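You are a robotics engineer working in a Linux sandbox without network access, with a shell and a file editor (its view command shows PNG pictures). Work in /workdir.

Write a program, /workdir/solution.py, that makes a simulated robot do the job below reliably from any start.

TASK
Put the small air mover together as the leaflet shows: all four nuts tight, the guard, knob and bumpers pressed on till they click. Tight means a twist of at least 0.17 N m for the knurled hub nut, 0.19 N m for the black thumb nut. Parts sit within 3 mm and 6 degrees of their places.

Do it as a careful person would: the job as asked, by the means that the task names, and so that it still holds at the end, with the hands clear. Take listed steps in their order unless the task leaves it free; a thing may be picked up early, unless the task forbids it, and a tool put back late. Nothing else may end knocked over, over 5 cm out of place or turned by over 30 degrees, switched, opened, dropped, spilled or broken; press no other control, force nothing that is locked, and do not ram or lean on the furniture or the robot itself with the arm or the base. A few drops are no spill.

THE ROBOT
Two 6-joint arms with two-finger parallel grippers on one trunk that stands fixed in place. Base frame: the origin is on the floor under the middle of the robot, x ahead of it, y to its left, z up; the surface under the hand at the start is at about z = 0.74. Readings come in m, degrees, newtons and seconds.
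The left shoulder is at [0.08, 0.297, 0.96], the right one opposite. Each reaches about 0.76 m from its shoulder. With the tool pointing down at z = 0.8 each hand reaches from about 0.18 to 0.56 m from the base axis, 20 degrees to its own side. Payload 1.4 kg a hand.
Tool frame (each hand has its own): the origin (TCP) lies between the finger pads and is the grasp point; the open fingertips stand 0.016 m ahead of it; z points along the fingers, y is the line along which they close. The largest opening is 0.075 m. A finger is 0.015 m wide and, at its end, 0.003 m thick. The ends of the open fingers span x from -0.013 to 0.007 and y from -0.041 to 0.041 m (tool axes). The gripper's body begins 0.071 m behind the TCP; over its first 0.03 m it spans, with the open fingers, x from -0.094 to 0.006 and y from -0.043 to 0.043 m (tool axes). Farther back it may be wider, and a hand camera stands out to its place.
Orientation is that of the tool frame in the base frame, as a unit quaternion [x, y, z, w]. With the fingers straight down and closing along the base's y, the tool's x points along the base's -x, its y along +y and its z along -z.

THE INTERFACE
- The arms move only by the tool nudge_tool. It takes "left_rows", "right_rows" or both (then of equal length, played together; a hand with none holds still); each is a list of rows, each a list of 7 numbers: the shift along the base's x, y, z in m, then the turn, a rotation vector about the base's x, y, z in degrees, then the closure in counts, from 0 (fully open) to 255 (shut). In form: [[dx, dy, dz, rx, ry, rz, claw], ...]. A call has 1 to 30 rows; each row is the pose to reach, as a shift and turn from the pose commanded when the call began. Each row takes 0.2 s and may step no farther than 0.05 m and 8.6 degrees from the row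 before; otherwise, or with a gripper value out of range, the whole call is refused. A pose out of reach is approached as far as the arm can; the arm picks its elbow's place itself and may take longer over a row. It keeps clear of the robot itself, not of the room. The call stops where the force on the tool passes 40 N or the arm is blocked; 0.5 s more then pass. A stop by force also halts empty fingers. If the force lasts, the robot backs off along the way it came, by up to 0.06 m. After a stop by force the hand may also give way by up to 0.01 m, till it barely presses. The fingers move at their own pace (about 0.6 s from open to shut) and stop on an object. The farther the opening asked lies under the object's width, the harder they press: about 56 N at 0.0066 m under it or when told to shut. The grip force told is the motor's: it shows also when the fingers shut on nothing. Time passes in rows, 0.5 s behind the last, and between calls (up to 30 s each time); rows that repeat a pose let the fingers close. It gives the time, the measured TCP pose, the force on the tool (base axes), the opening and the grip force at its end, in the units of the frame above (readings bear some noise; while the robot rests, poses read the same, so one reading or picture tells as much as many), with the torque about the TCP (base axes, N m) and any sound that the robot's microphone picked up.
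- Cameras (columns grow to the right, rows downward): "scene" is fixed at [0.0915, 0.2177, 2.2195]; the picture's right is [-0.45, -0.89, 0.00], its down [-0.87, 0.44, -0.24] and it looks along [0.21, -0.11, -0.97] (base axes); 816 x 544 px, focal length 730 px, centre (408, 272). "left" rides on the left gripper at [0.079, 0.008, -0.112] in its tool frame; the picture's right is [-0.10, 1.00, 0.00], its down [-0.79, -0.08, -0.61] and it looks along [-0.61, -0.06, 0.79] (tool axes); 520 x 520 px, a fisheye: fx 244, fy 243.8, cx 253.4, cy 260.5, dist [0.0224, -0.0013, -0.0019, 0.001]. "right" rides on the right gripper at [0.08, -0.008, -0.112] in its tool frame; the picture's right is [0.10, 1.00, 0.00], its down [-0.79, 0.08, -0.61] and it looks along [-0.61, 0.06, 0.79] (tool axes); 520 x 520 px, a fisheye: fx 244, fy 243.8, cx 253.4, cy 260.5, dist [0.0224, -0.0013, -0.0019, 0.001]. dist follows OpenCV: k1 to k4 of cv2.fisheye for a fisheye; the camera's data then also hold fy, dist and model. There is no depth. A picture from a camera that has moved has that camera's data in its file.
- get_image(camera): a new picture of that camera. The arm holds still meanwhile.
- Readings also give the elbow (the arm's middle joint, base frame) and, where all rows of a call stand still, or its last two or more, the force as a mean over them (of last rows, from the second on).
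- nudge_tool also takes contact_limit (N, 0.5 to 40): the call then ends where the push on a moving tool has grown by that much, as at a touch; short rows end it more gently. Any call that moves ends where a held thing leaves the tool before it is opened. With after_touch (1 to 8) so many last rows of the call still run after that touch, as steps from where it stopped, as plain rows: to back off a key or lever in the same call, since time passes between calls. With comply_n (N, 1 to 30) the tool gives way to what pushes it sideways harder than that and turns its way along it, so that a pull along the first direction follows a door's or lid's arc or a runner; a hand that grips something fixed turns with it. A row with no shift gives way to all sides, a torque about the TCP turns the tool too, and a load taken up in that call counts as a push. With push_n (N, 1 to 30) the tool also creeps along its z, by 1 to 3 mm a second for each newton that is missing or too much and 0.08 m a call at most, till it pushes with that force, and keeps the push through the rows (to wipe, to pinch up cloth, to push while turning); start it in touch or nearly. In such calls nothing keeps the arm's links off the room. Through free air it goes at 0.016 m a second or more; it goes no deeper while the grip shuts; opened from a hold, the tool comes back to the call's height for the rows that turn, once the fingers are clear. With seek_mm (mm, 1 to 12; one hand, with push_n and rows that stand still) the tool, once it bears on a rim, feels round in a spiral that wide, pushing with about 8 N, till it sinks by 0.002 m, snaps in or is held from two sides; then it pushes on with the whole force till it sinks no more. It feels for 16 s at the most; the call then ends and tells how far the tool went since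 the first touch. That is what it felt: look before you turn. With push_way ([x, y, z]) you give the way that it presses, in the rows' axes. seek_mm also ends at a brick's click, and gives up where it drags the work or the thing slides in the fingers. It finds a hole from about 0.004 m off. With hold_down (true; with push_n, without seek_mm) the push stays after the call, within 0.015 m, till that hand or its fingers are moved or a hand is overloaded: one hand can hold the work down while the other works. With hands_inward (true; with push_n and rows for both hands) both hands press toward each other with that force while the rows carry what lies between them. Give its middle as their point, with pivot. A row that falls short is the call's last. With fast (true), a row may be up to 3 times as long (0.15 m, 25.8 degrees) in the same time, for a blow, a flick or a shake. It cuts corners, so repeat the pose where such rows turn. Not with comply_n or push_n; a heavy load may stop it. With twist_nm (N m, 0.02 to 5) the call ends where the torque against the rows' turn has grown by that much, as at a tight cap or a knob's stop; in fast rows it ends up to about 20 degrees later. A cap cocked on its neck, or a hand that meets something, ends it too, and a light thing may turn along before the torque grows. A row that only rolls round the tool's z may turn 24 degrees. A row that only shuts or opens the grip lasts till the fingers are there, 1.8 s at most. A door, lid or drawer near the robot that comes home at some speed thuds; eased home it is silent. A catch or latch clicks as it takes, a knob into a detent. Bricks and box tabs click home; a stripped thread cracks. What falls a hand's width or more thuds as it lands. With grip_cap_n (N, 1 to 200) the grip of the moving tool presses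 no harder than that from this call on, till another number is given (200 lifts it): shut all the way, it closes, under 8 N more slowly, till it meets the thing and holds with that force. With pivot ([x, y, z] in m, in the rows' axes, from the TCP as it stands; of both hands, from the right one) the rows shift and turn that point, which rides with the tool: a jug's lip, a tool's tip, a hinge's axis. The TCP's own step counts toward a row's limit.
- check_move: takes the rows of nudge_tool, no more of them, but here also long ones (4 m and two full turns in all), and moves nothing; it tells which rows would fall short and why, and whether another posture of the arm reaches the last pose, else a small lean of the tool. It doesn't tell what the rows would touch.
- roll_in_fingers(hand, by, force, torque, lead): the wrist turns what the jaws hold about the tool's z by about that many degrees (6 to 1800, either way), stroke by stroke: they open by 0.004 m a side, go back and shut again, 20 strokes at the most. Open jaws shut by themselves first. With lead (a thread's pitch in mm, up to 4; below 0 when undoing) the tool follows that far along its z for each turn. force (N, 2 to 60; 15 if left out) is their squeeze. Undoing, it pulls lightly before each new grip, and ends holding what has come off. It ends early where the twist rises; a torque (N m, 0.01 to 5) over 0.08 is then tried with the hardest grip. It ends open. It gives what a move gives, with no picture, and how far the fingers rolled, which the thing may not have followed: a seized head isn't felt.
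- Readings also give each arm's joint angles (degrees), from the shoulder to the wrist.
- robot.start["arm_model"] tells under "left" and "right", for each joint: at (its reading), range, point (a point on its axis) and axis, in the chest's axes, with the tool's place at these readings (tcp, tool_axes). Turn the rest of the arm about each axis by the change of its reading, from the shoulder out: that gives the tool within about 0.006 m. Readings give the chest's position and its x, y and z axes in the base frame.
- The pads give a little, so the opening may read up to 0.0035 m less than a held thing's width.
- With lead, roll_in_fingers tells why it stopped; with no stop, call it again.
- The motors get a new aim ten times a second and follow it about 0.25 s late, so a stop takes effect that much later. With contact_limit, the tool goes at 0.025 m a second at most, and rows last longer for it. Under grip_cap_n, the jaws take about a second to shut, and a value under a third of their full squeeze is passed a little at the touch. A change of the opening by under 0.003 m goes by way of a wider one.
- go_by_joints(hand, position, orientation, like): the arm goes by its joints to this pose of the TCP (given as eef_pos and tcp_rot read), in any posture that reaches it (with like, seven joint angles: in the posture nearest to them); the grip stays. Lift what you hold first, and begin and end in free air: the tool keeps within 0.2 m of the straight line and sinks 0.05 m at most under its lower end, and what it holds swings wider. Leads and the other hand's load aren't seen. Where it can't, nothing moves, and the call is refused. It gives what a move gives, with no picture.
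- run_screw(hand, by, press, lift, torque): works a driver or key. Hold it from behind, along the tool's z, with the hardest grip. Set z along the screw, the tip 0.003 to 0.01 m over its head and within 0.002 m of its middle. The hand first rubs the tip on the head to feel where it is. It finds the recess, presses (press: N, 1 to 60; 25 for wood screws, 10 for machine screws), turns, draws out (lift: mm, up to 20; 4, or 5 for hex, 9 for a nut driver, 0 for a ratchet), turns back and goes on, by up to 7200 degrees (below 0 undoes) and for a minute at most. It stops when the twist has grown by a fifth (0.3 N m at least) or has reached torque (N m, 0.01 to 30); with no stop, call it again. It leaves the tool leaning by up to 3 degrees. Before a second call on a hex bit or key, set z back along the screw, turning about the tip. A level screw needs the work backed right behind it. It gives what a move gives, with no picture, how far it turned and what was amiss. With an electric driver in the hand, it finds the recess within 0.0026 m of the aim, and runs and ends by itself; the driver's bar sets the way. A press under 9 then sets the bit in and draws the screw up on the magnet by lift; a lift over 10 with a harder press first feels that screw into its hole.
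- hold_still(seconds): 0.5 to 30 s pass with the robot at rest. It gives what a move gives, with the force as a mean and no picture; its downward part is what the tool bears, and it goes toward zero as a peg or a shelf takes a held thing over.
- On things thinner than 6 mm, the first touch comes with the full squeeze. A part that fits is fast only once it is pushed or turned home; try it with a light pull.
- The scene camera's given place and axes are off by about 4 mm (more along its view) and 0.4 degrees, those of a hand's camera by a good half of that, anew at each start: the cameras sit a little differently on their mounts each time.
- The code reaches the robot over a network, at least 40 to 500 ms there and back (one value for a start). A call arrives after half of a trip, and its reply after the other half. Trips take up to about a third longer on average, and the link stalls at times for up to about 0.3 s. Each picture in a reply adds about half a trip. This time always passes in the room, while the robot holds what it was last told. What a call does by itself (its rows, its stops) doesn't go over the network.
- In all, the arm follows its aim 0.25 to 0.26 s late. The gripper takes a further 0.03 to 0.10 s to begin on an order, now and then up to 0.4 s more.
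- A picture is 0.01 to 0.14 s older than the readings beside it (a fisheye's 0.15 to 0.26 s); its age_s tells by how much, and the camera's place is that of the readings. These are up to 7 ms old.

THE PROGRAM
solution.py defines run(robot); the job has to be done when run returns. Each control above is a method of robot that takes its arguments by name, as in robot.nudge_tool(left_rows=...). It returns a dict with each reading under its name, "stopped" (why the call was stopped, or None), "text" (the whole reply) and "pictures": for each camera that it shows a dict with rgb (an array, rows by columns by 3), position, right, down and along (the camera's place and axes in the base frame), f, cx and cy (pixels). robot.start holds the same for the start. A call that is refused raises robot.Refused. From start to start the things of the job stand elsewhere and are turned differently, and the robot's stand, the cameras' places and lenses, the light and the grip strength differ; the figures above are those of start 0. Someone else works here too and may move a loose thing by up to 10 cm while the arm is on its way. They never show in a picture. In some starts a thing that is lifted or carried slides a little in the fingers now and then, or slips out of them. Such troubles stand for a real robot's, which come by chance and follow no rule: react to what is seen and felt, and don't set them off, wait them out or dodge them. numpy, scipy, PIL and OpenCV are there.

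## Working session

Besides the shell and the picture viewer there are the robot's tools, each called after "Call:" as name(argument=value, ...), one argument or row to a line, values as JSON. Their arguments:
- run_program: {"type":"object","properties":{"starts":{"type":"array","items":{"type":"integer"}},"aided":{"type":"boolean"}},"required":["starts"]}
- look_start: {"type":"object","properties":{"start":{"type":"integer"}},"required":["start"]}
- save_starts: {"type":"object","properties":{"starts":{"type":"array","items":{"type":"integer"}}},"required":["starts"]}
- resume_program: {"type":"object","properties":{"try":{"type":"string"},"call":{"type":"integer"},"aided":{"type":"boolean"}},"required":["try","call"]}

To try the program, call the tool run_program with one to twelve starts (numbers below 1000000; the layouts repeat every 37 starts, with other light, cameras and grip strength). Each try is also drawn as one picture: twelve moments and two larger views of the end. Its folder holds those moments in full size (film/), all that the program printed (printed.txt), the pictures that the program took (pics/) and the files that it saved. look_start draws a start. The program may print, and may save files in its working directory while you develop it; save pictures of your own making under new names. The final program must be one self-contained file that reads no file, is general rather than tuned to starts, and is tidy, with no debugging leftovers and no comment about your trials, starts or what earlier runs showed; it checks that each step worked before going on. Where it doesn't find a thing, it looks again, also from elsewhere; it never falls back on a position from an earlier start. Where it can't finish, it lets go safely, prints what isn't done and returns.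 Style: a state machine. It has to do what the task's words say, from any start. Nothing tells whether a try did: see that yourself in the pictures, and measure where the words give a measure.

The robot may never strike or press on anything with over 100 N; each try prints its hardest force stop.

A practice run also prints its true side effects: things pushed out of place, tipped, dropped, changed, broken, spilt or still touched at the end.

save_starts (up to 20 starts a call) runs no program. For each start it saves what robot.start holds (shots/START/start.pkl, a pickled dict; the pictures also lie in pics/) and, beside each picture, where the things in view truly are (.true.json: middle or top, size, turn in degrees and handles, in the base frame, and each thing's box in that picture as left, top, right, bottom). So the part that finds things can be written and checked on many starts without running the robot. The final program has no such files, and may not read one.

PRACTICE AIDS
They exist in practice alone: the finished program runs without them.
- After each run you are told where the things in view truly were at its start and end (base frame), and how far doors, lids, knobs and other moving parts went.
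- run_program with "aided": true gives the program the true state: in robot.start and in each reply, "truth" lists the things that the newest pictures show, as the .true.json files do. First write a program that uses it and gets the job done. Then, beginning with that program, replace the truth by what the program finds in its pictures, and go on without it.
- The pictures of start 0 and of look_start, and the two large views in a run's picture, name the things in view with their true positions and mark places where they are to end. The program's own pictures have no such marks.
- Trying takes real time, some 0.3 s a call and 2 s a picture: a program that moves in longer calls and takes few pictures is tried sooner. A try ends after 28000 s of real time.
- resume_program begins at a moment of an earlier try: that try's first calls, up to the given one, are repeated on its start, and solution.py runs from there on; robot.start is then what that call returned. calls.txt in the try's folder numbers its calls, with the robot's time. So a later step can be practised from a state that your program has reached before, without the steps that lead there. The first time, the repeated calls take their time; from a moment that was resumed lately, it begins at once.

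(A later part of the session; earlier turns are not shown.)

Call:
run_program(
  starts=[223,200,201,202,203,204,206,210,212,213,214,215],
  aided=false,
)

```text
start 223: the program ran to its end; ended at 1265 s after 838 calls; force stops 0; side effects: none; picture: runs/034_start223/film.png
truly, at the start (base frame, m): lower fan shell middle [0.385, -0.078, 0.792], turned -89.0 degrees; rubber motor mount middle [0.308, 0.101, 0.747], turned -76.0 degrees; rubber motor mount middle [0.271, 0.29, 0.747], turned -141.0 degrees; rubber motor mount middle [0.353, 0.097, 0.747], turned -170.0 degrees; fan motor middle [0.307, -0.321, 0.771], turned -140.0 degrees; white impeller middle [0.521, -0.322, 0.754], turned -103.0 degrees; green capacitor middle [0.352, -0.43, 0.763], turned 79.0 degrees; snout grille middle [0.535, -0.435, 0.784], turned -90.0 degrees; upper fan shell middle [0.476, 0.237, 0.771], turned -90.0 degrees; knurled hub nut middle [0.403, -0.288, 0.747], turned -176.0 degrees; inlet guard middle [0.392, -0.547, 0.753], turned -70.0 degrees; yellow speed knob middle [0.541, 0.059, 0.749], turned -60.0 degrees; black thumb nut middle [0.3, 0.181, 0.748], turned -179.0 degrees; black thumb nut middle [0.593, 0.074, 0.748], turned 66.0 degrees; black thumb nut middle [0.437, 0.084, 0.748], turned -37.0 degrees; rubber bumper middle [0.243, 0.154, 0.749], turned -41.0 degrees
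truly, at the end (base frame, m): lower fan shell middle [0.385, -0.077, 0.792], turned -88.0 degrees; fan motor middle [0.419, -0.053, 0.792], turned -89.0 degrees; white impeller middle [0.409, -0.053, 0.803], turned -75.0 degrees; green capacitor middle [0.294, -0.08, 0.779], turned 122.0 degrees; snout grille middle [0.467, -0.177, 0.786], turned -87.0 degrees; upper fan shell middle [0.401, -0.077, 0.815], turned -88.0 degrees; knurled hub nut middle [0.408, -0.054, 0.819], turned 177.0 degrees; inlet guard middle [0.408, -0.054, 0.853], turned 8.0 degrees; yellow speed knob middle [0.295, -0.128, 0.783], turned -87.0 degrees; black thumb nut middle [0.311, -0.022, 0.839], turned -153.0 degrees; black thumb nut middle [0.484, 0.015, 0.839], turned 13.0 degrees; black thumb nut middle [0.403, -0.155, 0.839], turned -17.0 degrees; rubber bumper middle [0.393, 0.017, 0.842], turned -54.0 degrees; rubber bumper middle [0.354, -0.103, 0.841], turned 83.0 degrees; rubber bumper middle [0.478, -0.076, 0.841], turned 140.0 degrees
nut, insert: the part does not go home on its seat
The air mover is assembled.

start 200: the program ran to its end; ended at 1493 s after 776 calls; force stops 0; side effects: none; picture: runs/034_start200/film.png
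truly, at the start (base frame, m): lower fan shell middle [0.527, -0.033, 0.792], turned 178.0 degrees; rubber motor mount middle [0.351, 0.535, 0.747], turned 79.0 degrees; rubber motor mount middle [0.385, 0.381, 0.747], turned -66.0 degrees; rubber motor mount middle [0.326, 0.009, 0.747], turned 171.0 degrees; fan motor middle [0.411, -0.273, 0.771], turned 80.0 degrees; white impeller middle [0.568, -0.271, 0.754], turned -79.0 degrees; green capacitor middle [0.327, -0.391, 0.763], turned -67.0 degrees; snout grille middle [0.585, -0.385, 0.784], turned -90.0 degrees; upper fan shell middle [0.63, 0.396, 0.771], turned 161.0 degrees; knurled hub nut middle [0.315, -0.208, 0.747], turned -92.0 degrees; inlet guard middle [0.435, -0.458, 0.753], turned -176.0 degrees; yellow speed knob middle [0.312, 0.108, 0.749], turned 14.0 degrees; black thumb nut middle [0.366, 0.104, 0.748], turned 43.0 degrees; black thumb nut middle [0.37, 0.298, 0.748], turned -13.0 degrees; black thumb nut middle [0.446, 0.252, 0.748], turned 53.0 degrees; rubber bumper middle [0.454, 0.404, 0.749], turned 56.0 degrees
truly, at the end (base frame, m): lower fan shell middle [0.4, -0.026, 0.792], turned -92.0 degrees; fan motor middle [0.419, -0.014, 0.792], turned 147.0 degrees; white impeller middle [0.425, -0.005, 0.803], turned -58.0 degrees; green capacitor middle [0.309, -0.022, 0.779], turned -44.0 degrees; snout grille middle [0.475, -0.132, 0.786], turned -92.0 degrees; upper fan shell middle [0.416, -0.027, 0.815], turned -92.0 degrees; knurled hub nut middle [0.425, -0.005, 0.819], turned -116.0 degrees; inlet guard middle [0.425, -0.004, 0.853], turned -118.0 degrees; yellow speed knob middle [0.306, -0.07, 0.783], turned -91.0 degrees; black thumb nut middle [0.412, -0.106,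 0.839], turned -77.0 degrees; black thumb nut middle [0.331, 0.034, 0.839], turned -89.0 degrees; black thumb nut middle [0.506, 0.058, 0.839], turned 8.0 degrees; rubber bumper middle [0.368, -0.049, 0.841], turned -86.0 degrees; rubber bumper middle [0.493, -0.032, 0.841], turned -92.0 degrees; rubber bumper middle [0.415, 0.068, 0.841], turned 95.0 degrees
The air mover is assembled.

start 201: the program ran to its end; ended at 1203 s after 794 calls; force stops 0; side effects: none; picture: runs/034_start201/film.png
truly, at the start (base frame, m): lower fan shell middle [0.518, -0.012, 0.792], turned 4.0 degrees; rubber motor mount middle [0.294, 0.093, 0.747], turned 179.0 degrees; rubber motor mount middle [0.48, 0.23, 0.747], turned -129.0 degrees; rubber motor mount middle [0.435, 0.372, 0.747], turned -110.0 degrees; fan motor middle [0.377, -0.292, 0.771], turned 118.0 degrees; white impeller middle [0.566, -0.233, 0.754], turned -71.0 degrees; green capacitor middle [0.68, -0.39, 0.763], turned -130.0 degrees; snout grille middle [0.585, -0.385, 0.784], turned -90.0 degrees; upper fan shell middle [0.661, 0.4, 0.771], turned 132.0 degrees; knurled hub nut middle [0.329, -0.189, 0.747], turned -87.0 degrees; inlet guard middle [0.469, -0.439, 0.753], turned -18.0 degrees; yellow speed knob middle [0.538, 0.151, 0.749], turned 119.0 degrees; black thumb nut middle [0.37, 0.259, 0.748], turned -173.0 degrees; black thumb nut middle [0.315, -0.063, 0.748], turned -115.0 degrees; black thumb nut middle [0.357, 0.14, 0.748], turned -3.0 degrees; rubber bumper middle [0.419, 0.144, 0.749], turned -90.0 degrees
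truly, at the end (base frame, m): lower fan shell middle [0.399, -0.036, 0.792], turned -56.0 degrees; fan motor middle [0.407, -0.014, 0.792], turned -177.0 degrees; white impeller middle [0.407, -0.004, 0.803], turned -27.0 degrees; green capacitor middle [0.322, -0.087, 0.779], turned -75.0 degrees; snout grille middle [0.521, -0.079, 0.786], turned -56.0 degrees; upper fan shell middle [0.412, -0.028, 0.815], turned -56.0 degrees; knurled hub nut middle [0.406, -0.004, 0.819], turned -87.0 degrees; inlet guard middle [0.407, -0.005, 0.853], turned 42.0 degrees; yellow speed knob middle [0.349, -0.127, 0.783], turned -56.0 degrees; black thumb nut middle [0.307, -0.029, 0.839], turned 152.0 degrees; black thumb nut middle [0.456, -0.093, 0.839], turned -146.0 degrees; rubber bumper middle [0.478, 0.013, 0.841], turned -26.0 degrees; rubber bumper middle [0.387, -0.075, 0.841], turned 109.0 degrees; rubber bumper middle [0.356, 0.048, 0.841], turned 105.0 degrees
hub nut, insert: the part does not go home on its seat
The air mover is assembled.

start 202: the program ran to its end; ended at 728 s after 653 calls; force stops 0; side effects: none; picture: runs/034_start202/film.png
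truly, at the start (base frame, m): lower fan shell middle [0.521, 0.031, 0.792], turned -89.0 degrees; rubber motor mount middle [0.43, 0.527, 0.747], turned 3.0 degrees; rubber motor mount middle [0.396, 0.396, 0.747], turned -25.0 degrees; rubber motor mount middle [0.441, 0.566, 0.747], turned -91.0 degrees; fan motor middle [0.412, -0.251, 0.771], turned -135.0 degrees; white impeller middle [0.646, -0.206, 0.754], turned 121.0 degrees; green capacitor middle [0.525, -0.304, 0.763], turned 81.0 degrees; snout grille middle [0.635, -0.335, 0.784], turned -90.0 degrees; upper fan shell middle [0.631, 0.355, 0.771], turned 83.0 degrees; knurled hub nut middle [0.357, -0.042, 0.747], turned 167.0 degrees; inlet guard middle [0.503, -0.399, 0.753], turned -177.0 degrees; yellow speed knob middle [0.482, 0.33, 0.749], turned -67.0 degrees; black thumb nut middle [0.617, 0.194, 0.748], turned 89.0 degrees; black thumb nut middle [0.477, 0.382, 0.748], turned 106.0 degrees; black thumb nut middle [0.333, 0.344, 0.748], turned 33.0 degrees; rubber bumper middle [0.481, 0.188, 0.749], turned 9.0 degrees
truly, at the end (base frame, m): lower fan shell middle [0.434, 0.026, 0.792], turned -73.0 degrees; rubber motor mount middle [0.419, 0.084, 0.754], turned -75.0 degrees; rubber motor mount middle [0.49, 0.067, 0.754], turned -67.0 degrees; fan motor middle [0.461, 0.058, 0.792], turned -73.0 degrees; white impeller middle [0.451, 0.055, 0.803], turned 152.0 degrees; green capacitor middle [0.525, -0.304, 0.763], turned 81.0 degrees; snout grille middle [0.635, -0.335, 0.784], turned -90.0 degrees; upper fan shell middle [0.631, 0.355, 0.771], turned 83.0 degrees; knurled hub nut middle [0.411, 0.248, 0.747], turned -28.0 degrees; inlet guard middle [0.503, -0.399, 0.753],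 turned -177.0 degrees; yellow speed knob middle [0.482, 0.33, 0.749], turned -67.0 degrees; black thumb nut middle [0.617, 0.194, 0.748], turned 89.0 degrees; black thumb nut middle [0.477, 0.382, 0.748], turned 106.0 degrees; black thumb nut middle [0.333, 0.344, 0.748], turned 33.0 degrees; rubber bumper middle [0.481, 0.188, 0.749], turned 9.0 degrees; rubber bumper middle [0.387, 0.194, 0.749], turned -170.0 degrees
mount, carry: the part has slipped from the fingers
hub nut, insert: the part does not go home on its seat
hub nut, insert: the part does not go home on its seat
hub nut, insert: the part does not go home on its seat
hub nut, insert: the part does not go home on its seat
hub nut, insert: the part does not go home on its seat
hub nut, insert: the part does not go home on its seat
hub nut, insert: the part does not go home on its seat
hub nut, insert: the part does not go home on its seat
hub nut, insert: the part does not go home on its seat
Not done: hub nut, knob, capacitor, grille, upper, nut, nut, nut, bumper, bumper, bumper, guard

start 203: the program ran to its end; ended at 1246 s after 776 calls; force stops 0; side effects: none; picture: runs/034_start203/film.png
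truly, at the start (base frame, m): lower fan shell middle [0.555, -0.122, 0.792], turned -89.0 degrees; rubber motor mount middle [0.468, 0.057, 0.747], turned -171.0 degrees; rubber motor mount middle [0.553, 0.328, 0.747], turned 163.0 degrees; rubber motor mount middle [0.424, 0.071, 0.747], turned -161.0 degrees; fan motor middle [0.441, -0.306, 0.771], turned -75.0 degrees; white impeller middle [0.627, -0.335, 0.754], turned -95.0 degrees; green capacitor middle [0.587, -0.491, 0.763], turned -105.0 degrees; snout grille middle [0.685, -0.485, 0.784], turned -90.0 degrees; upper fan shell middle [0.667, 0.158, 0.771], turned -101.0 degrees; knurled hub nut middle [0.524, -0.419, 0.747], turned -62.0 degrees; inlet guard middle [0.48, -0.562, 0.753], turned 87.0 degrees; yellow speed knob middle [0.491, 0.365, 0.749], turned 40.0 degrees; black thumb nut middle [0.472, 0.266, 0.748], turned 180.0 degrees; black thumb nut middle [0.396, 0.013, 0.748], turned 157.0 degrees; black thumb nut middle [0.379, -0.093, 0.748], turned 147.0 degrees; rubber bumper middle [0.381, 0.243, 0.749], turned -74.0 degrees
truly, at the end (base frame, m): lower fan shell middle [0.462, -0.12, 0.792], turned -43.0 degrees; green capacitor middle [0.399, -0.187, 0.779], turned -38.0 degrees; snout grille middle [0.59, -0.134, 0.786], turned -43.0 degrees; upper fan shell middle [0.472, -0.109, 0.815], turned -43.0 degrees; inlet guard middle [0.462, -0.087, 0.853], turned 146.0 degrees; yellow speed knob middle [0.434, -0.22, 0.783], turned -42.0 degrees; black thumb nut middle [0.53, -0.163, 0.839], turned -80.0 degrees; black thumb nut middle [0.371, -0.134, 0.839], turned 127.0 degrees; rubber bumper middle [0.458, -0.16, 0.841], turned 148.0 degrees; rubber bumper middle [0.4, -0.047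, 0.841], turned 14.0 degrees; rubber bumper middle [0.526, -0.053, 0.841], turned -6.0 degrees
The air mover is assembled.

start 204: the program ran to its end; ended at 1389 s after 906 calls; force stops 0; side effects: none; picture: runs/034_start204/film.png
truly, at the start (base frame, m): lower fan shell middle [0.593, 0.077, 0.792], turned -10.0 degrees; rubber motor mount middle [0.447, 0.513, 0.747], turned -33.0 degrees; rubber motor mount middle [0.46, 0.369, 0.747], turned -139.0 degrees; fan motor middle [0.517, -0.178, 0.771], turned 96.0 degrees; white impeller middle [0.672, -0.16, 0.754], turned 100.0 degrees; green capacitor middle [0.537, -0.458, 0.763], turned -79.0 degrees; snout grille middle [0.685, -0.335, 0.784], turned -90.0 degrees; upper fan shell middle [0.641, 0.352, 0.771], turned -93.0 degrees; knurled hub nut middle [0.422, -0.245, 0.747], turned 84.0 degrees; inlet guard middle [0.511, -0.345, 0.753], turned -102.0 degrees; yellow speed knob middle [0.396, 0.425, 0.749], turned 134.0 degrees; black thumb nut middle [0.412, 0.337, 0.748], turned -46.0 degrees; black thumb nut middle [0.491, 0.457, 0.748], turned -107.0 degrees; black thumb nut middle [0.43, 0.077, 0.748], turned -179.0 degrees; rubber bumper middle [0.589, 0.558, 0.749], turned -27.0 degrees; rubber bumper middle [0.438, 0.262, 0.749], turned -20.0 degrees
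truly, at the end (base frame, m): lower fan shell middle [0.489, 0.148, 0.792], turned -47.0 degrees; white impeller middle [0.491, 0.181, 0.803], turned 166.0 degrees; green capacitor middle [0.421, 0.086, 0.779], turned -16.0 degrees; snout grille middle [0.617, 0.124, 0.786], turned -47.0 degrees; upper fan shell middle [0.499, 0.159, 0.815], turned -47.0 degrees; knurled hub nut middle [0.491, 0.181, 0.819], turned -172.0 degrees; inlet guard middle [0.49, 0.181, 0.853], turned -34.0 degrees; yellow speed knob middle [0.453, 0.05, 0.783], turned -48.0 degrees; black thumb nut middle [0.504, 0.282, 0.839], turned -89.0 degrees; black thumb nut middle [0.397, 0.141, 0.839], turned 171.0 degrees; black thumb nut middle [0.553, 0.1, 0.839], turned 175.0 degrees; rubber bumper middle [0.481, 0.109, 0.841], turned -129.0 degrees; rubber bumper middle [0.558, 0.209, 0.841], turned -53.0 degrees; rubber bumper middle [0.432, 0.225, 0.841], turned 108.0 degrees
hub nut, carry: the part has slipped from the fingers
hub nut, carry: the part has slipped from the fingers
The air mover is assembled.

start 206: the program ran to its end; ended at 1436 s after 794 calls; force stops 0; side effects: none; picture: runs/034_start206/film.png
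truly, at the start (base frame, m): lower fan shell middle [0.479, -0.074, 0.792], turned 7.0 degrees; rubber motor mount middle [0.417, 0.124, 0.747], turned -179.0 degrees; rubber motor mount middle [0.393, 0.276, 0.747], turned 144.0 degrees; rubber motor mount middle [0.391, 0.377, 0.747], turned -148.0 degrees; fan motor middle [0.466, -0.316, 0.771], turned -37.0 degrees; white impeller middle [0.622, -0.303, 0.754], turned 4.0 degrees; green capacitor middle [0.444, -0.429, 0.763], turned -43.0 degrees; snout grille middle [0.635, -0.435, 0.784], turned -90.0 degrees; upper fan shell middle [0.576, 0.237, 0.771], turned -90.0 degrees; knurled hub nut middle [0.37, -0.281, 0.747], turned 104.0 degrees; inlet guard middle [0.593, -0.548, 0.753], turned 20.0 degrees; yellow speed knob middle [0.394, 0.327, 0.749], turned -61.0 degrees; black thumb nut middle [0.406, 0.19, 0.748], turned -46.0 degrees; black thumb nut middle [0.539, 0.091, 0.748], turned 50.0 degrees; black thumb nut middle [0.368, 0.117, 0.748], turned -100.0 degrees; rubber bumper middle [0.338, 0.427, 0.749], turned -10.0 degrees
truly, at the end (base frame, m): lower fan shell middle [0.44, -0.041, 0.792], turned -50.0 degrees; fan motor middle [0.452, -0.002, 0.792], turned -51.0 degrees; white impeller middle [0.444, -0.008, 0.803], turned 58.0 degrees; green capacitor middle [0.369, -0.1, 0.779], turned 17.0 degrees; snout grille middle [0.566, -0.071, 0.786], turned -50.0 degrees; upper fan shell middle [0.451, -0.031, 0.815], turned -50.0 degrees; knurled hub nut middle [0.444, -0.008, 0.819], turned 44.0 degrees; inlet guard middle [0.443, -0.008, 0.853], turned 85.0 degrees; yellow speed knob middle [0.399, -0.137, 0.783], turned -50.0 degrees; black thumb nut middle [0.348, -0.043, 0.839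], turned -98.0 degrees; black thumb nut middle [0.502, -0.093, 0.839], turned 43.0 degrees; rubber bumper middle [0.388, 0.039, 0.841], turned -91.0 degrees; rubber bumper middle [0.512, 0.016, 0.841], turned 4.0 degrees; rubber bumper middle [0.43, -0.08, 0.841], turned -50.0 degrees
nut, insert: the part does not go home on its seat
The air mover is assembled.

start 210: the program ran to its end; ended at 1294 s after 720 calls; force stops 0; side effects: none; picture: runs/034_start210/film.png
truly, at the start (base frame, m): lower fan shell middle [0.401, -0.123, 0.792], turned -90.0 degrees; rubber motor mount middle [0.347, 0.332, 0.747], turned 26.0 degrees; rubber motor mount middle [0.247, -0.104, 0.747], turned 98.0 degrees; rubber motor mount middle [0.245, 0.017, 0.747], turned -176.0 degrees; fan motor middle [0.43, -0.51, 0.771], turned 37.0 degrees; white impeller middle [0.552, -0.35, 0.754], turned 88.0 degrees; green capacitor middle [0.613, -0.527, 0.763], turned 117.0 degrees; snout grille middle [0.535, -0.485, 0.784], turned -90.0 degrees; upper fan shell middle [0.496, 0.217, 0.771], turned -95.0 degrees; knurled hub nut middle [0.327, -0.315, 0.747], turned 113.0 degrees; inlet guard middle [0.294, -0.545, 0.753], turned 177.0 degrees; yellow speed knob middle [0.322, 0.242, 0.749], turned 12.0 degrees; black thumb nut middle [0.302, 0.084, 0.748], turned -51.0 degrees; black thumb nut middle [0.588, -0.064, 0.748], turned -74.0 degrees; black thumb nut middle [0.403, 0.035, 0.748], turned -2.0 degrees; rubber bumper middle [0.438, 0.377, 0.749], turned -141.0 degrees
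truly, at the end (base frame, m): lower fan shell middle [0.393, -0.046, 0.792], turned -77.0 degrees; fan motor middle [0.407, -0.028, 0.792], turned 163.0 degrees; white impeller middle [0.41, -0.018, 0.803], turned 142.0 degrees; green capacitor middle [0.303, -0.066, 0.779], turned -164.0 degrees; snout grille middle [0.492, -0.129, 0.786], turned -76.0 degrees; upper fan shell middle [0.408, -0.043, 0.815], turned -77.0 degrees; knurled hub nut middle [0.41, -0.018, 0.819], turned 7.0 degrees; inlet guard middle [0.411, -0.019, 0.853], turned -95.0 degrees; yellow speed knob middle [0.314, -0.113, 0.783], turned -77.0 degrees; black thumb nut middle [0.309, -0.006, 0.839], turned -175.0 degrees; black thumb nut middle [0.425, -0.119, 0.839], turned -119.0 degrees; black thumb nut middle [0.472, 0.063, 0.839], turned 144.0 degrees; rubber bumper middle [0.382, 0.048, 0.841], turned 132.0 degrees; rubber bumper middle [0.368, -0.078, 0.841], turned 77.0 degrees; rubber bumper middle [0.484, -0.027, 0.841], turned 115.0 degrees
The air mover is assembled.

start 212: the program ran to its end; ended at 1120 s after 714 calls; force stops 0; side effects: none; picture: runs/034_start212/film.png
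truly, at the start (base frame, m): lower fan shell middle [0.42, -0.17, 0.792], turned -97.0 degrees; rubber motor mount middle [0.328, 0.03, 0.747], turned 73.0 degrees; rubber motor mount middle [0.374, 0.209, 0.747], turned -9.0 degrees; rubber motor mount middle [0.489, 0.31, 0.747], turned -11.0 degrees; fan motor middle [0.319, -0.448, 0.771], turned 167.0 degrees; white impeller middle [0.541, -0.385, 0.754], turned -89.0 degrees; green capacitor middle [0.434, -0.658, 0.763], turned -36.0 degrees; snout grille middle [0.585, -0.535, 0.784], turned -90.0 degrees; upper fan shell middle [0.526, 0.137, 0.771], turned -90.0 degrees; knurled hub nut middle [0.524, -0.658, 0.747], turned 87.0 degrees; inlet guard middle [0.459, -0.54, 0.753], turned -87.0 degrees; yellow speed knob middle [0.384, 0.055, 0.749], turned 98.0 degrees; black thumb nut middle [0.538, -0.007, 0.748], turned 1.0 degrees; black thumb nut middle [0.328, 0.161, 0.748], turned -90.0 degrees; black thumb nut middle [0.584, -0.061, 0.748], turned 132.0 degrees; rubber bumper middle [0.341, 0.102, 0.749], turned -134.0 degrees
truly, at the end (base frame, m): lower fan shell middle [0.393, -0.102, 0.792], turned -62.0 degrees; fan motor middle [0.403, -0.082, 0.792], turned 177.0 degrees; white impeller middle [0.404, -0.072, 0.803], turned -32.0 degrees; green capacitor middle [0.311, -0.144, 0.779], turned 21.0 degrees; snout grille middle [0.509, -0.158, 0.786], turned -62.0 degrees; upper fan shell middle [0.406, -0.095, 0.815], turned -62.0 degrees; knurled hub nut middle [0.404, -0.071, 0.819], turned 161.0 degrees; inlet guard middle [0.403, -0.071, 0.853], turned -21.0 degrees; yellow speed knob middle [0.333, -0.187, 0.783], turned -63.0 degrees; black thumb nut middle [0.302, -0.085, 0.839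], turned -159.0 degrees; black thumb nut middle [0.443, -0.165, 0.839], turned 118.0 degrees; rubber bumper middle [0.475, -0.062, 0.841], turned -162.0 degrees; rubber bumper middle [0.375, -0.139, 0.841], turned 84.0 degrees; rubber bumper middle [0.358, -0.014, 0.841], turned -101.0 degrees
The air mover is assembled.

start 213: the program ran to its end; ended at 1603 s after 962 calls; force stops 0; side effects: none; picture: runs/034_start213/film.png
truly, at the start (base frame, m): lower fan shell middle [0.41, -0.021, 0.792], turned -90.0 degrees; rubber motor mount middle [0.26, 0.123, 0.747], turned -172.0 degrees; rubber motor mount middle [0.314, 0.34, 0.747], turned 62.0 degrees; rubber motor mount middle [0.248, 0.377, 0.747], turned -161.0 degrees; fan motor middle [0.335, -0.21, 0.771], turned 88.0 degrees; white impeller middle [0.52, -0.265, 0.754], turned 127.0 degrees; green capacitor middle [0.459, -0.43, 0.763], turned -176.0 degrees; snout grille middle [0.535, -0.385, 0.784], turned -90.0 degrees; upper fan shell middle [0.604, 0.389, 0.771], turned 50.0 degrees; knurled hub nut middle [0.303, -0.311, 0.747], turned -162.0 degrees; inlet guard middle [0.359, -0.447, 0.753], turned 85.0 degrees; yellow speed knob middle [0.397, 0.173, 0.749], turned -88.0 degrees; black thumb nut middle [0.229, 0.069, 0.748], turned 178.0 degrees; black thumb nut middle [0.58, 0.056, 0.748], turned -6.0 degrees; black thumb nut middle [0.514, 0.147, 0.748], turned -18.0 degrees; rubber bumper middle [0.248, 0.528, 0.749], turned -145.0 degrees
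truly, at the end (base frame, m): lower fan shell middle [0.39, 0.002, 0.792], turned -74.0 degrees; white impeller middle [0.407, 0.03, 0.803], turned 161.0 degrees; green capacitor middle [0.302, -0.022, 0.779], turned -125.0 degrees; snout grille middle [0.493, -0.077, 0.786], turned -74.0 degrees; upper fan shell middle [0.404, 0.005, 0.815], turned -74.0 degrees; knurled hub nut middle [0.407, 0.03, 0.819], turned -121.0 degrees; inlet guard middle [0.359, -0.447, 0.753], turned 85.0 degrees; yellow speed knob middle [0.314, -0.069, 0.783], turned -74.0 degrees; black thumb nut middle [0.426, -0.07, 0.839], turned -32.0 degrees; black thumb nut middle [0.465, 0.114, 0.839], turned -68.0 degrees; rubber bumper middle [0.366, -0.031, 0.841], turned 36.0 degrees; rubber bumper middle [0.48, 0.024, 0.841], turned -145.0 degrees; rubber bumper middle [0.375, 0.095, 0.841], turned -32.0 degrees
mount, carry: the left arm was stopped on its way
guard, search: the guard is not to be found
guard, search: the guard is not to be found
Not done: guard

start 214: the program ran to its end; ended at 1164 s after 662 calls; force stops 0; side effects: none; picture: runs/034_start214/film.png
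truly, at the start (base frame, m): lower fan shell middle [0.451, 0.027, 0.792], turned -90.0 degrees; rubber motor mount middle [0.339, 0.27, 0.747], turned -27.0 degrees; rubber motor mount middle [0.347, 0.443, 0.747], turned -132.0 degrees; rubber motor mount middle [0.36, 0.338, 0.747], turned 71.0 degrees; fan motor middle [0.421, -0.171, 0.771], turned 30.0 degrees; white impeller middle [0.576, -0.176, 0.754], turned 9.0 degrees; green capacitor middle [0.31, -0.374, 0.763], turned -101.0 degrees; snout grille middle [0.585, -0.335, 0.784], turned -90.0 degrees; upper fan shell middle [0.585, 0.343, 0.771], turned -95.0 degrees; knurled hub nut middle [0.283, -0.111, 0.747], turned -12.0 degrees; inlet guard middle [0.438, -0.378, 0.753], turned 144.0 degrees; yellow speed knob middle [0.425, 0.422, 0.749], turned 19.0 degrees; black thumb nut middle [0.291, 0.159, 0.748], turned -159.0 degrees; black thumb nut middle [0.431, 0.198, 0.748], turned -166.0 degrees; black thumb nut middle [0.297, -0.05, 0.748], turned -94.0 degrees; rubber bumper middle [0.336, 0.556, 0.749], turned -170.0 degrees
truly, at the end (base frame, m): lower fan shell middle [0.386, 0.026, 0.792], turned -74.0 degrees; fan motor middle [0.396, 0.062, 0.792], turned 46.0 degrees; white impeller middle [0.404, 0.054, 0.803], turned 40.0 degrees; green capacitor middle [0.298, 0.001, 0.779], turned -59.0 degrees; snout grille middle [0.49, -0.052, 0.786], turned -73.0 degrees; upper fan shell middle [0.401, 0.03, 0.815], turned -74.0 degrees; knurled hub nut middle [0.403, 0.054, 0.819], turned -4.0 degrees; inlet guard middle [0.403, 0.055, 0.853], turned -161.0 degrees; yellow speed knob middle [0.311, -0.045, 0.783], turned -75.0 degrees; black thumb nut middle [0.301, 0.061, 0.839],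 turned 87.0 degrees; black thumb nut middle [0.46, 0.139, 0.839], turned 60.0 degrees; black thumb nut middle [0.423, -0.046, 0.839], turned -62.0 degrees; rubber bumper middle [0.363, -0.006, 0.841], turned 40.0 degrees; rubber bumper middle [0.371, 0.12, 0.841], turned 133.0 degrees; rubber bumper middle [0.476, 0.05, 0.841], turned -169.0 degrees
The air mover is assembled.

start 215: the program ran to its end; ended at 1172 s after 744 calls; force stops 0; side effects: none; picture: runs/034_start215/film.png
truly, at the start (base frame, m): lower fan shell middle [0.588, -0.038, 0.792], turned 20.0 degrees; rubber motor mount middle [0.359, 0.302, 0.747], turned 56.0 degrees; rubber motor mount middle [0.414, -0.011, 0.747], turned 41.0 degrees; rubber motor mount middle [0.322, 0.23, 0.747], turned -67.0 degrees; fan motor middle [0.347, -0.258, 0.771], turned 26.0 degrees; white impeller middle [0.66, -0.277, 0.754], turned -79.0 degrees; green capacitor middle [0.48, -0.281, 0.763], turned -65.0 degrees; snout grille middle [0.635, -0.435, 0.784], turned -90.0 degrees; upper fan shell middle [0.576, 0.237, 0.771], turned -90.0 degrees; knurled hub nut middle [0.674, -0.474, 0.747], turned 151.0 degrees; inlet guard middle [0.511, -0.389, 0.753], turned -90.0 degrees; yellow speed knob middle [0.375, -0.07, 0.749], turned 145.0 degrees; black thumb nut middle [0.393, 0.162, 0.748], turned 118.0 degrees; black thumb nut middle [0.335, 0.002, 0.748], turned 155.0 degrees; black thumb nut middle [0.362, 0.097, 0.748], turned 88.0 degrees; rubber bumper middle [0.567, 0.427, 0.749], turned 40.0 degrees
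truly, at the end (base frame, m): lower fan shell middle [0.424, -0.066, 0.792], turned -55.0 degrees; fan motor middle [0.421, -0.029, 0.792], turned 65.0 degrees; white impeller middle [0.431, -0.034, 0.803], turned -26.0 degrees; green capacitor middle [0.348, -0.118, 0.779], turned -55.0 degrees; snout grille middle [0.547, -0.107, 0.786], turned -55.0 degrees; upper fan shell middle [0.438, -0.057, 0.815], turned -55.0 degrees; knurled hub nut middle [0.431, -0.034, 0.819], turned 179.0 degrees; inlet guard middle [0.432, -0.033, 0.853], turned -43.0 degrees; yellow speed knob middle [0.376, -0.157, 0.783], turned -56.0 degrees; black thumb nut middle [0.333, -0.059, 0.839], turned 50.0 degrees; black thumb nut middle [0.482, -0.122, 0.839], turned 1.0 degrees; rubber bumper middle [0.413, -0.104, 0.841], turned -66.0 degrees; rubber bumper middle [0.381, 0.019, 0.841], turned -176.0 degrees; rubber bumper middle [0.503, -0.015, 0.841], turned 11.0 degrees
The air mover is assembled.
```

```bash
cd /workdir && ls runs/034_start202 runs/034_start213 && ls runs/034_start213/pics | tail -40 && tail -60 runs/034_start213/calls.txt | cut -c1-160
```

```text
runs/034_start202:
calls.txt
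film
film.png
pics
printed.txt
solution.py

runs/034_start213:
calls.txt
film
film.png
pics
printed.txt
solution.py
958_left.json
958_left.png
960_left.json
960_left.png
962_left.json
962_left.png
964_left.json
964_left.png
966_left.json
966_left.png
968_left.json
968_left.png
970_left.json
970_left.png
972_left.json
972_left.png
975_right.json
975_right.png
977_right.json
977_right.png
979_right.json
979_right.png
981_right.json
981_right.png
983_right.json
983_right.png
985_right.json
985_right.png
987_right.json
987_right.png
989_right.json
989_right.png
991_right.json
991_right.png
993_right.json
993_right.png
995_right.json
995_right.png
998_right.json
998_right.png
903 1493.1 s nudge_tool
904 1493.2 s get_image
905 1496.0 s nudge_tool
906 1496.1 s get_image
907 1499.4 s nudge_tool
908 1499.5 s get_image
909 1503.6 s nudge_tool
910 1507.4 s nudge_tool
911 1507.5 s get_image
912 1511.6 s nudge_tool
913 1511.7 s get_image
914 1514.8 s nudge_tool
915 1514.9 s get_image
916 1518.6 s nudge_tool
917 1518.7 s get_image
918 1522.4 s nudge_tool
919 1522.5 s get_image
920 1527.4 s nudge_tool
921 1527.5 s get_image
922 1530.9 s nudge_tool
923 1531.0 s get_image
924 1535.2 s nudge_tool
925 1535.3 s get_image
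926 1539.0 s nudge_tool
927 1539.1 s get_image
928 1544.5 s nudge_tool
929 1544.6 s get_image
930 1547.3 s nudge_tool
931 1547.4 s get_image
932 1550.3 s nudge_tool
933 1550.4 s get_image
934 1554.1 s nudge_tool
935 1554.2 s get_image
936 1556.7 s nudge_tool
937 1556.8 s get_image
938 1561.5 s nudge_tool
939 1561.6 s get_image
940 1564.9 s nudge_tool
941 1565.0 s get_image
942 1567.7 s nudge_tool
943 1567.7 s get_image
944 1571.2 s nudge_tool
945 1571.3 s get_image
946 1574.4 s nudge_tool
947 1574.5 s get_image
948 1578.0 s nudge_tool
949 1578.1 s get_image
950 1582.3 s nudge_tool
951 1582.4 s get_image
952 1585.4 s nudge_tool
953 1585.5 s get_image
954 1588.9 s nudge_tool
955 1589.0 s get_image
956 1592.4 s nudge_tool
957 1592.5 s get_image
958 1595.3 s nudge_tool
959 1595.4 s get_image
960 1598.7 s nudge_tool
961 1598.8 s get_image
962 1603.0 s nudge_tool
```

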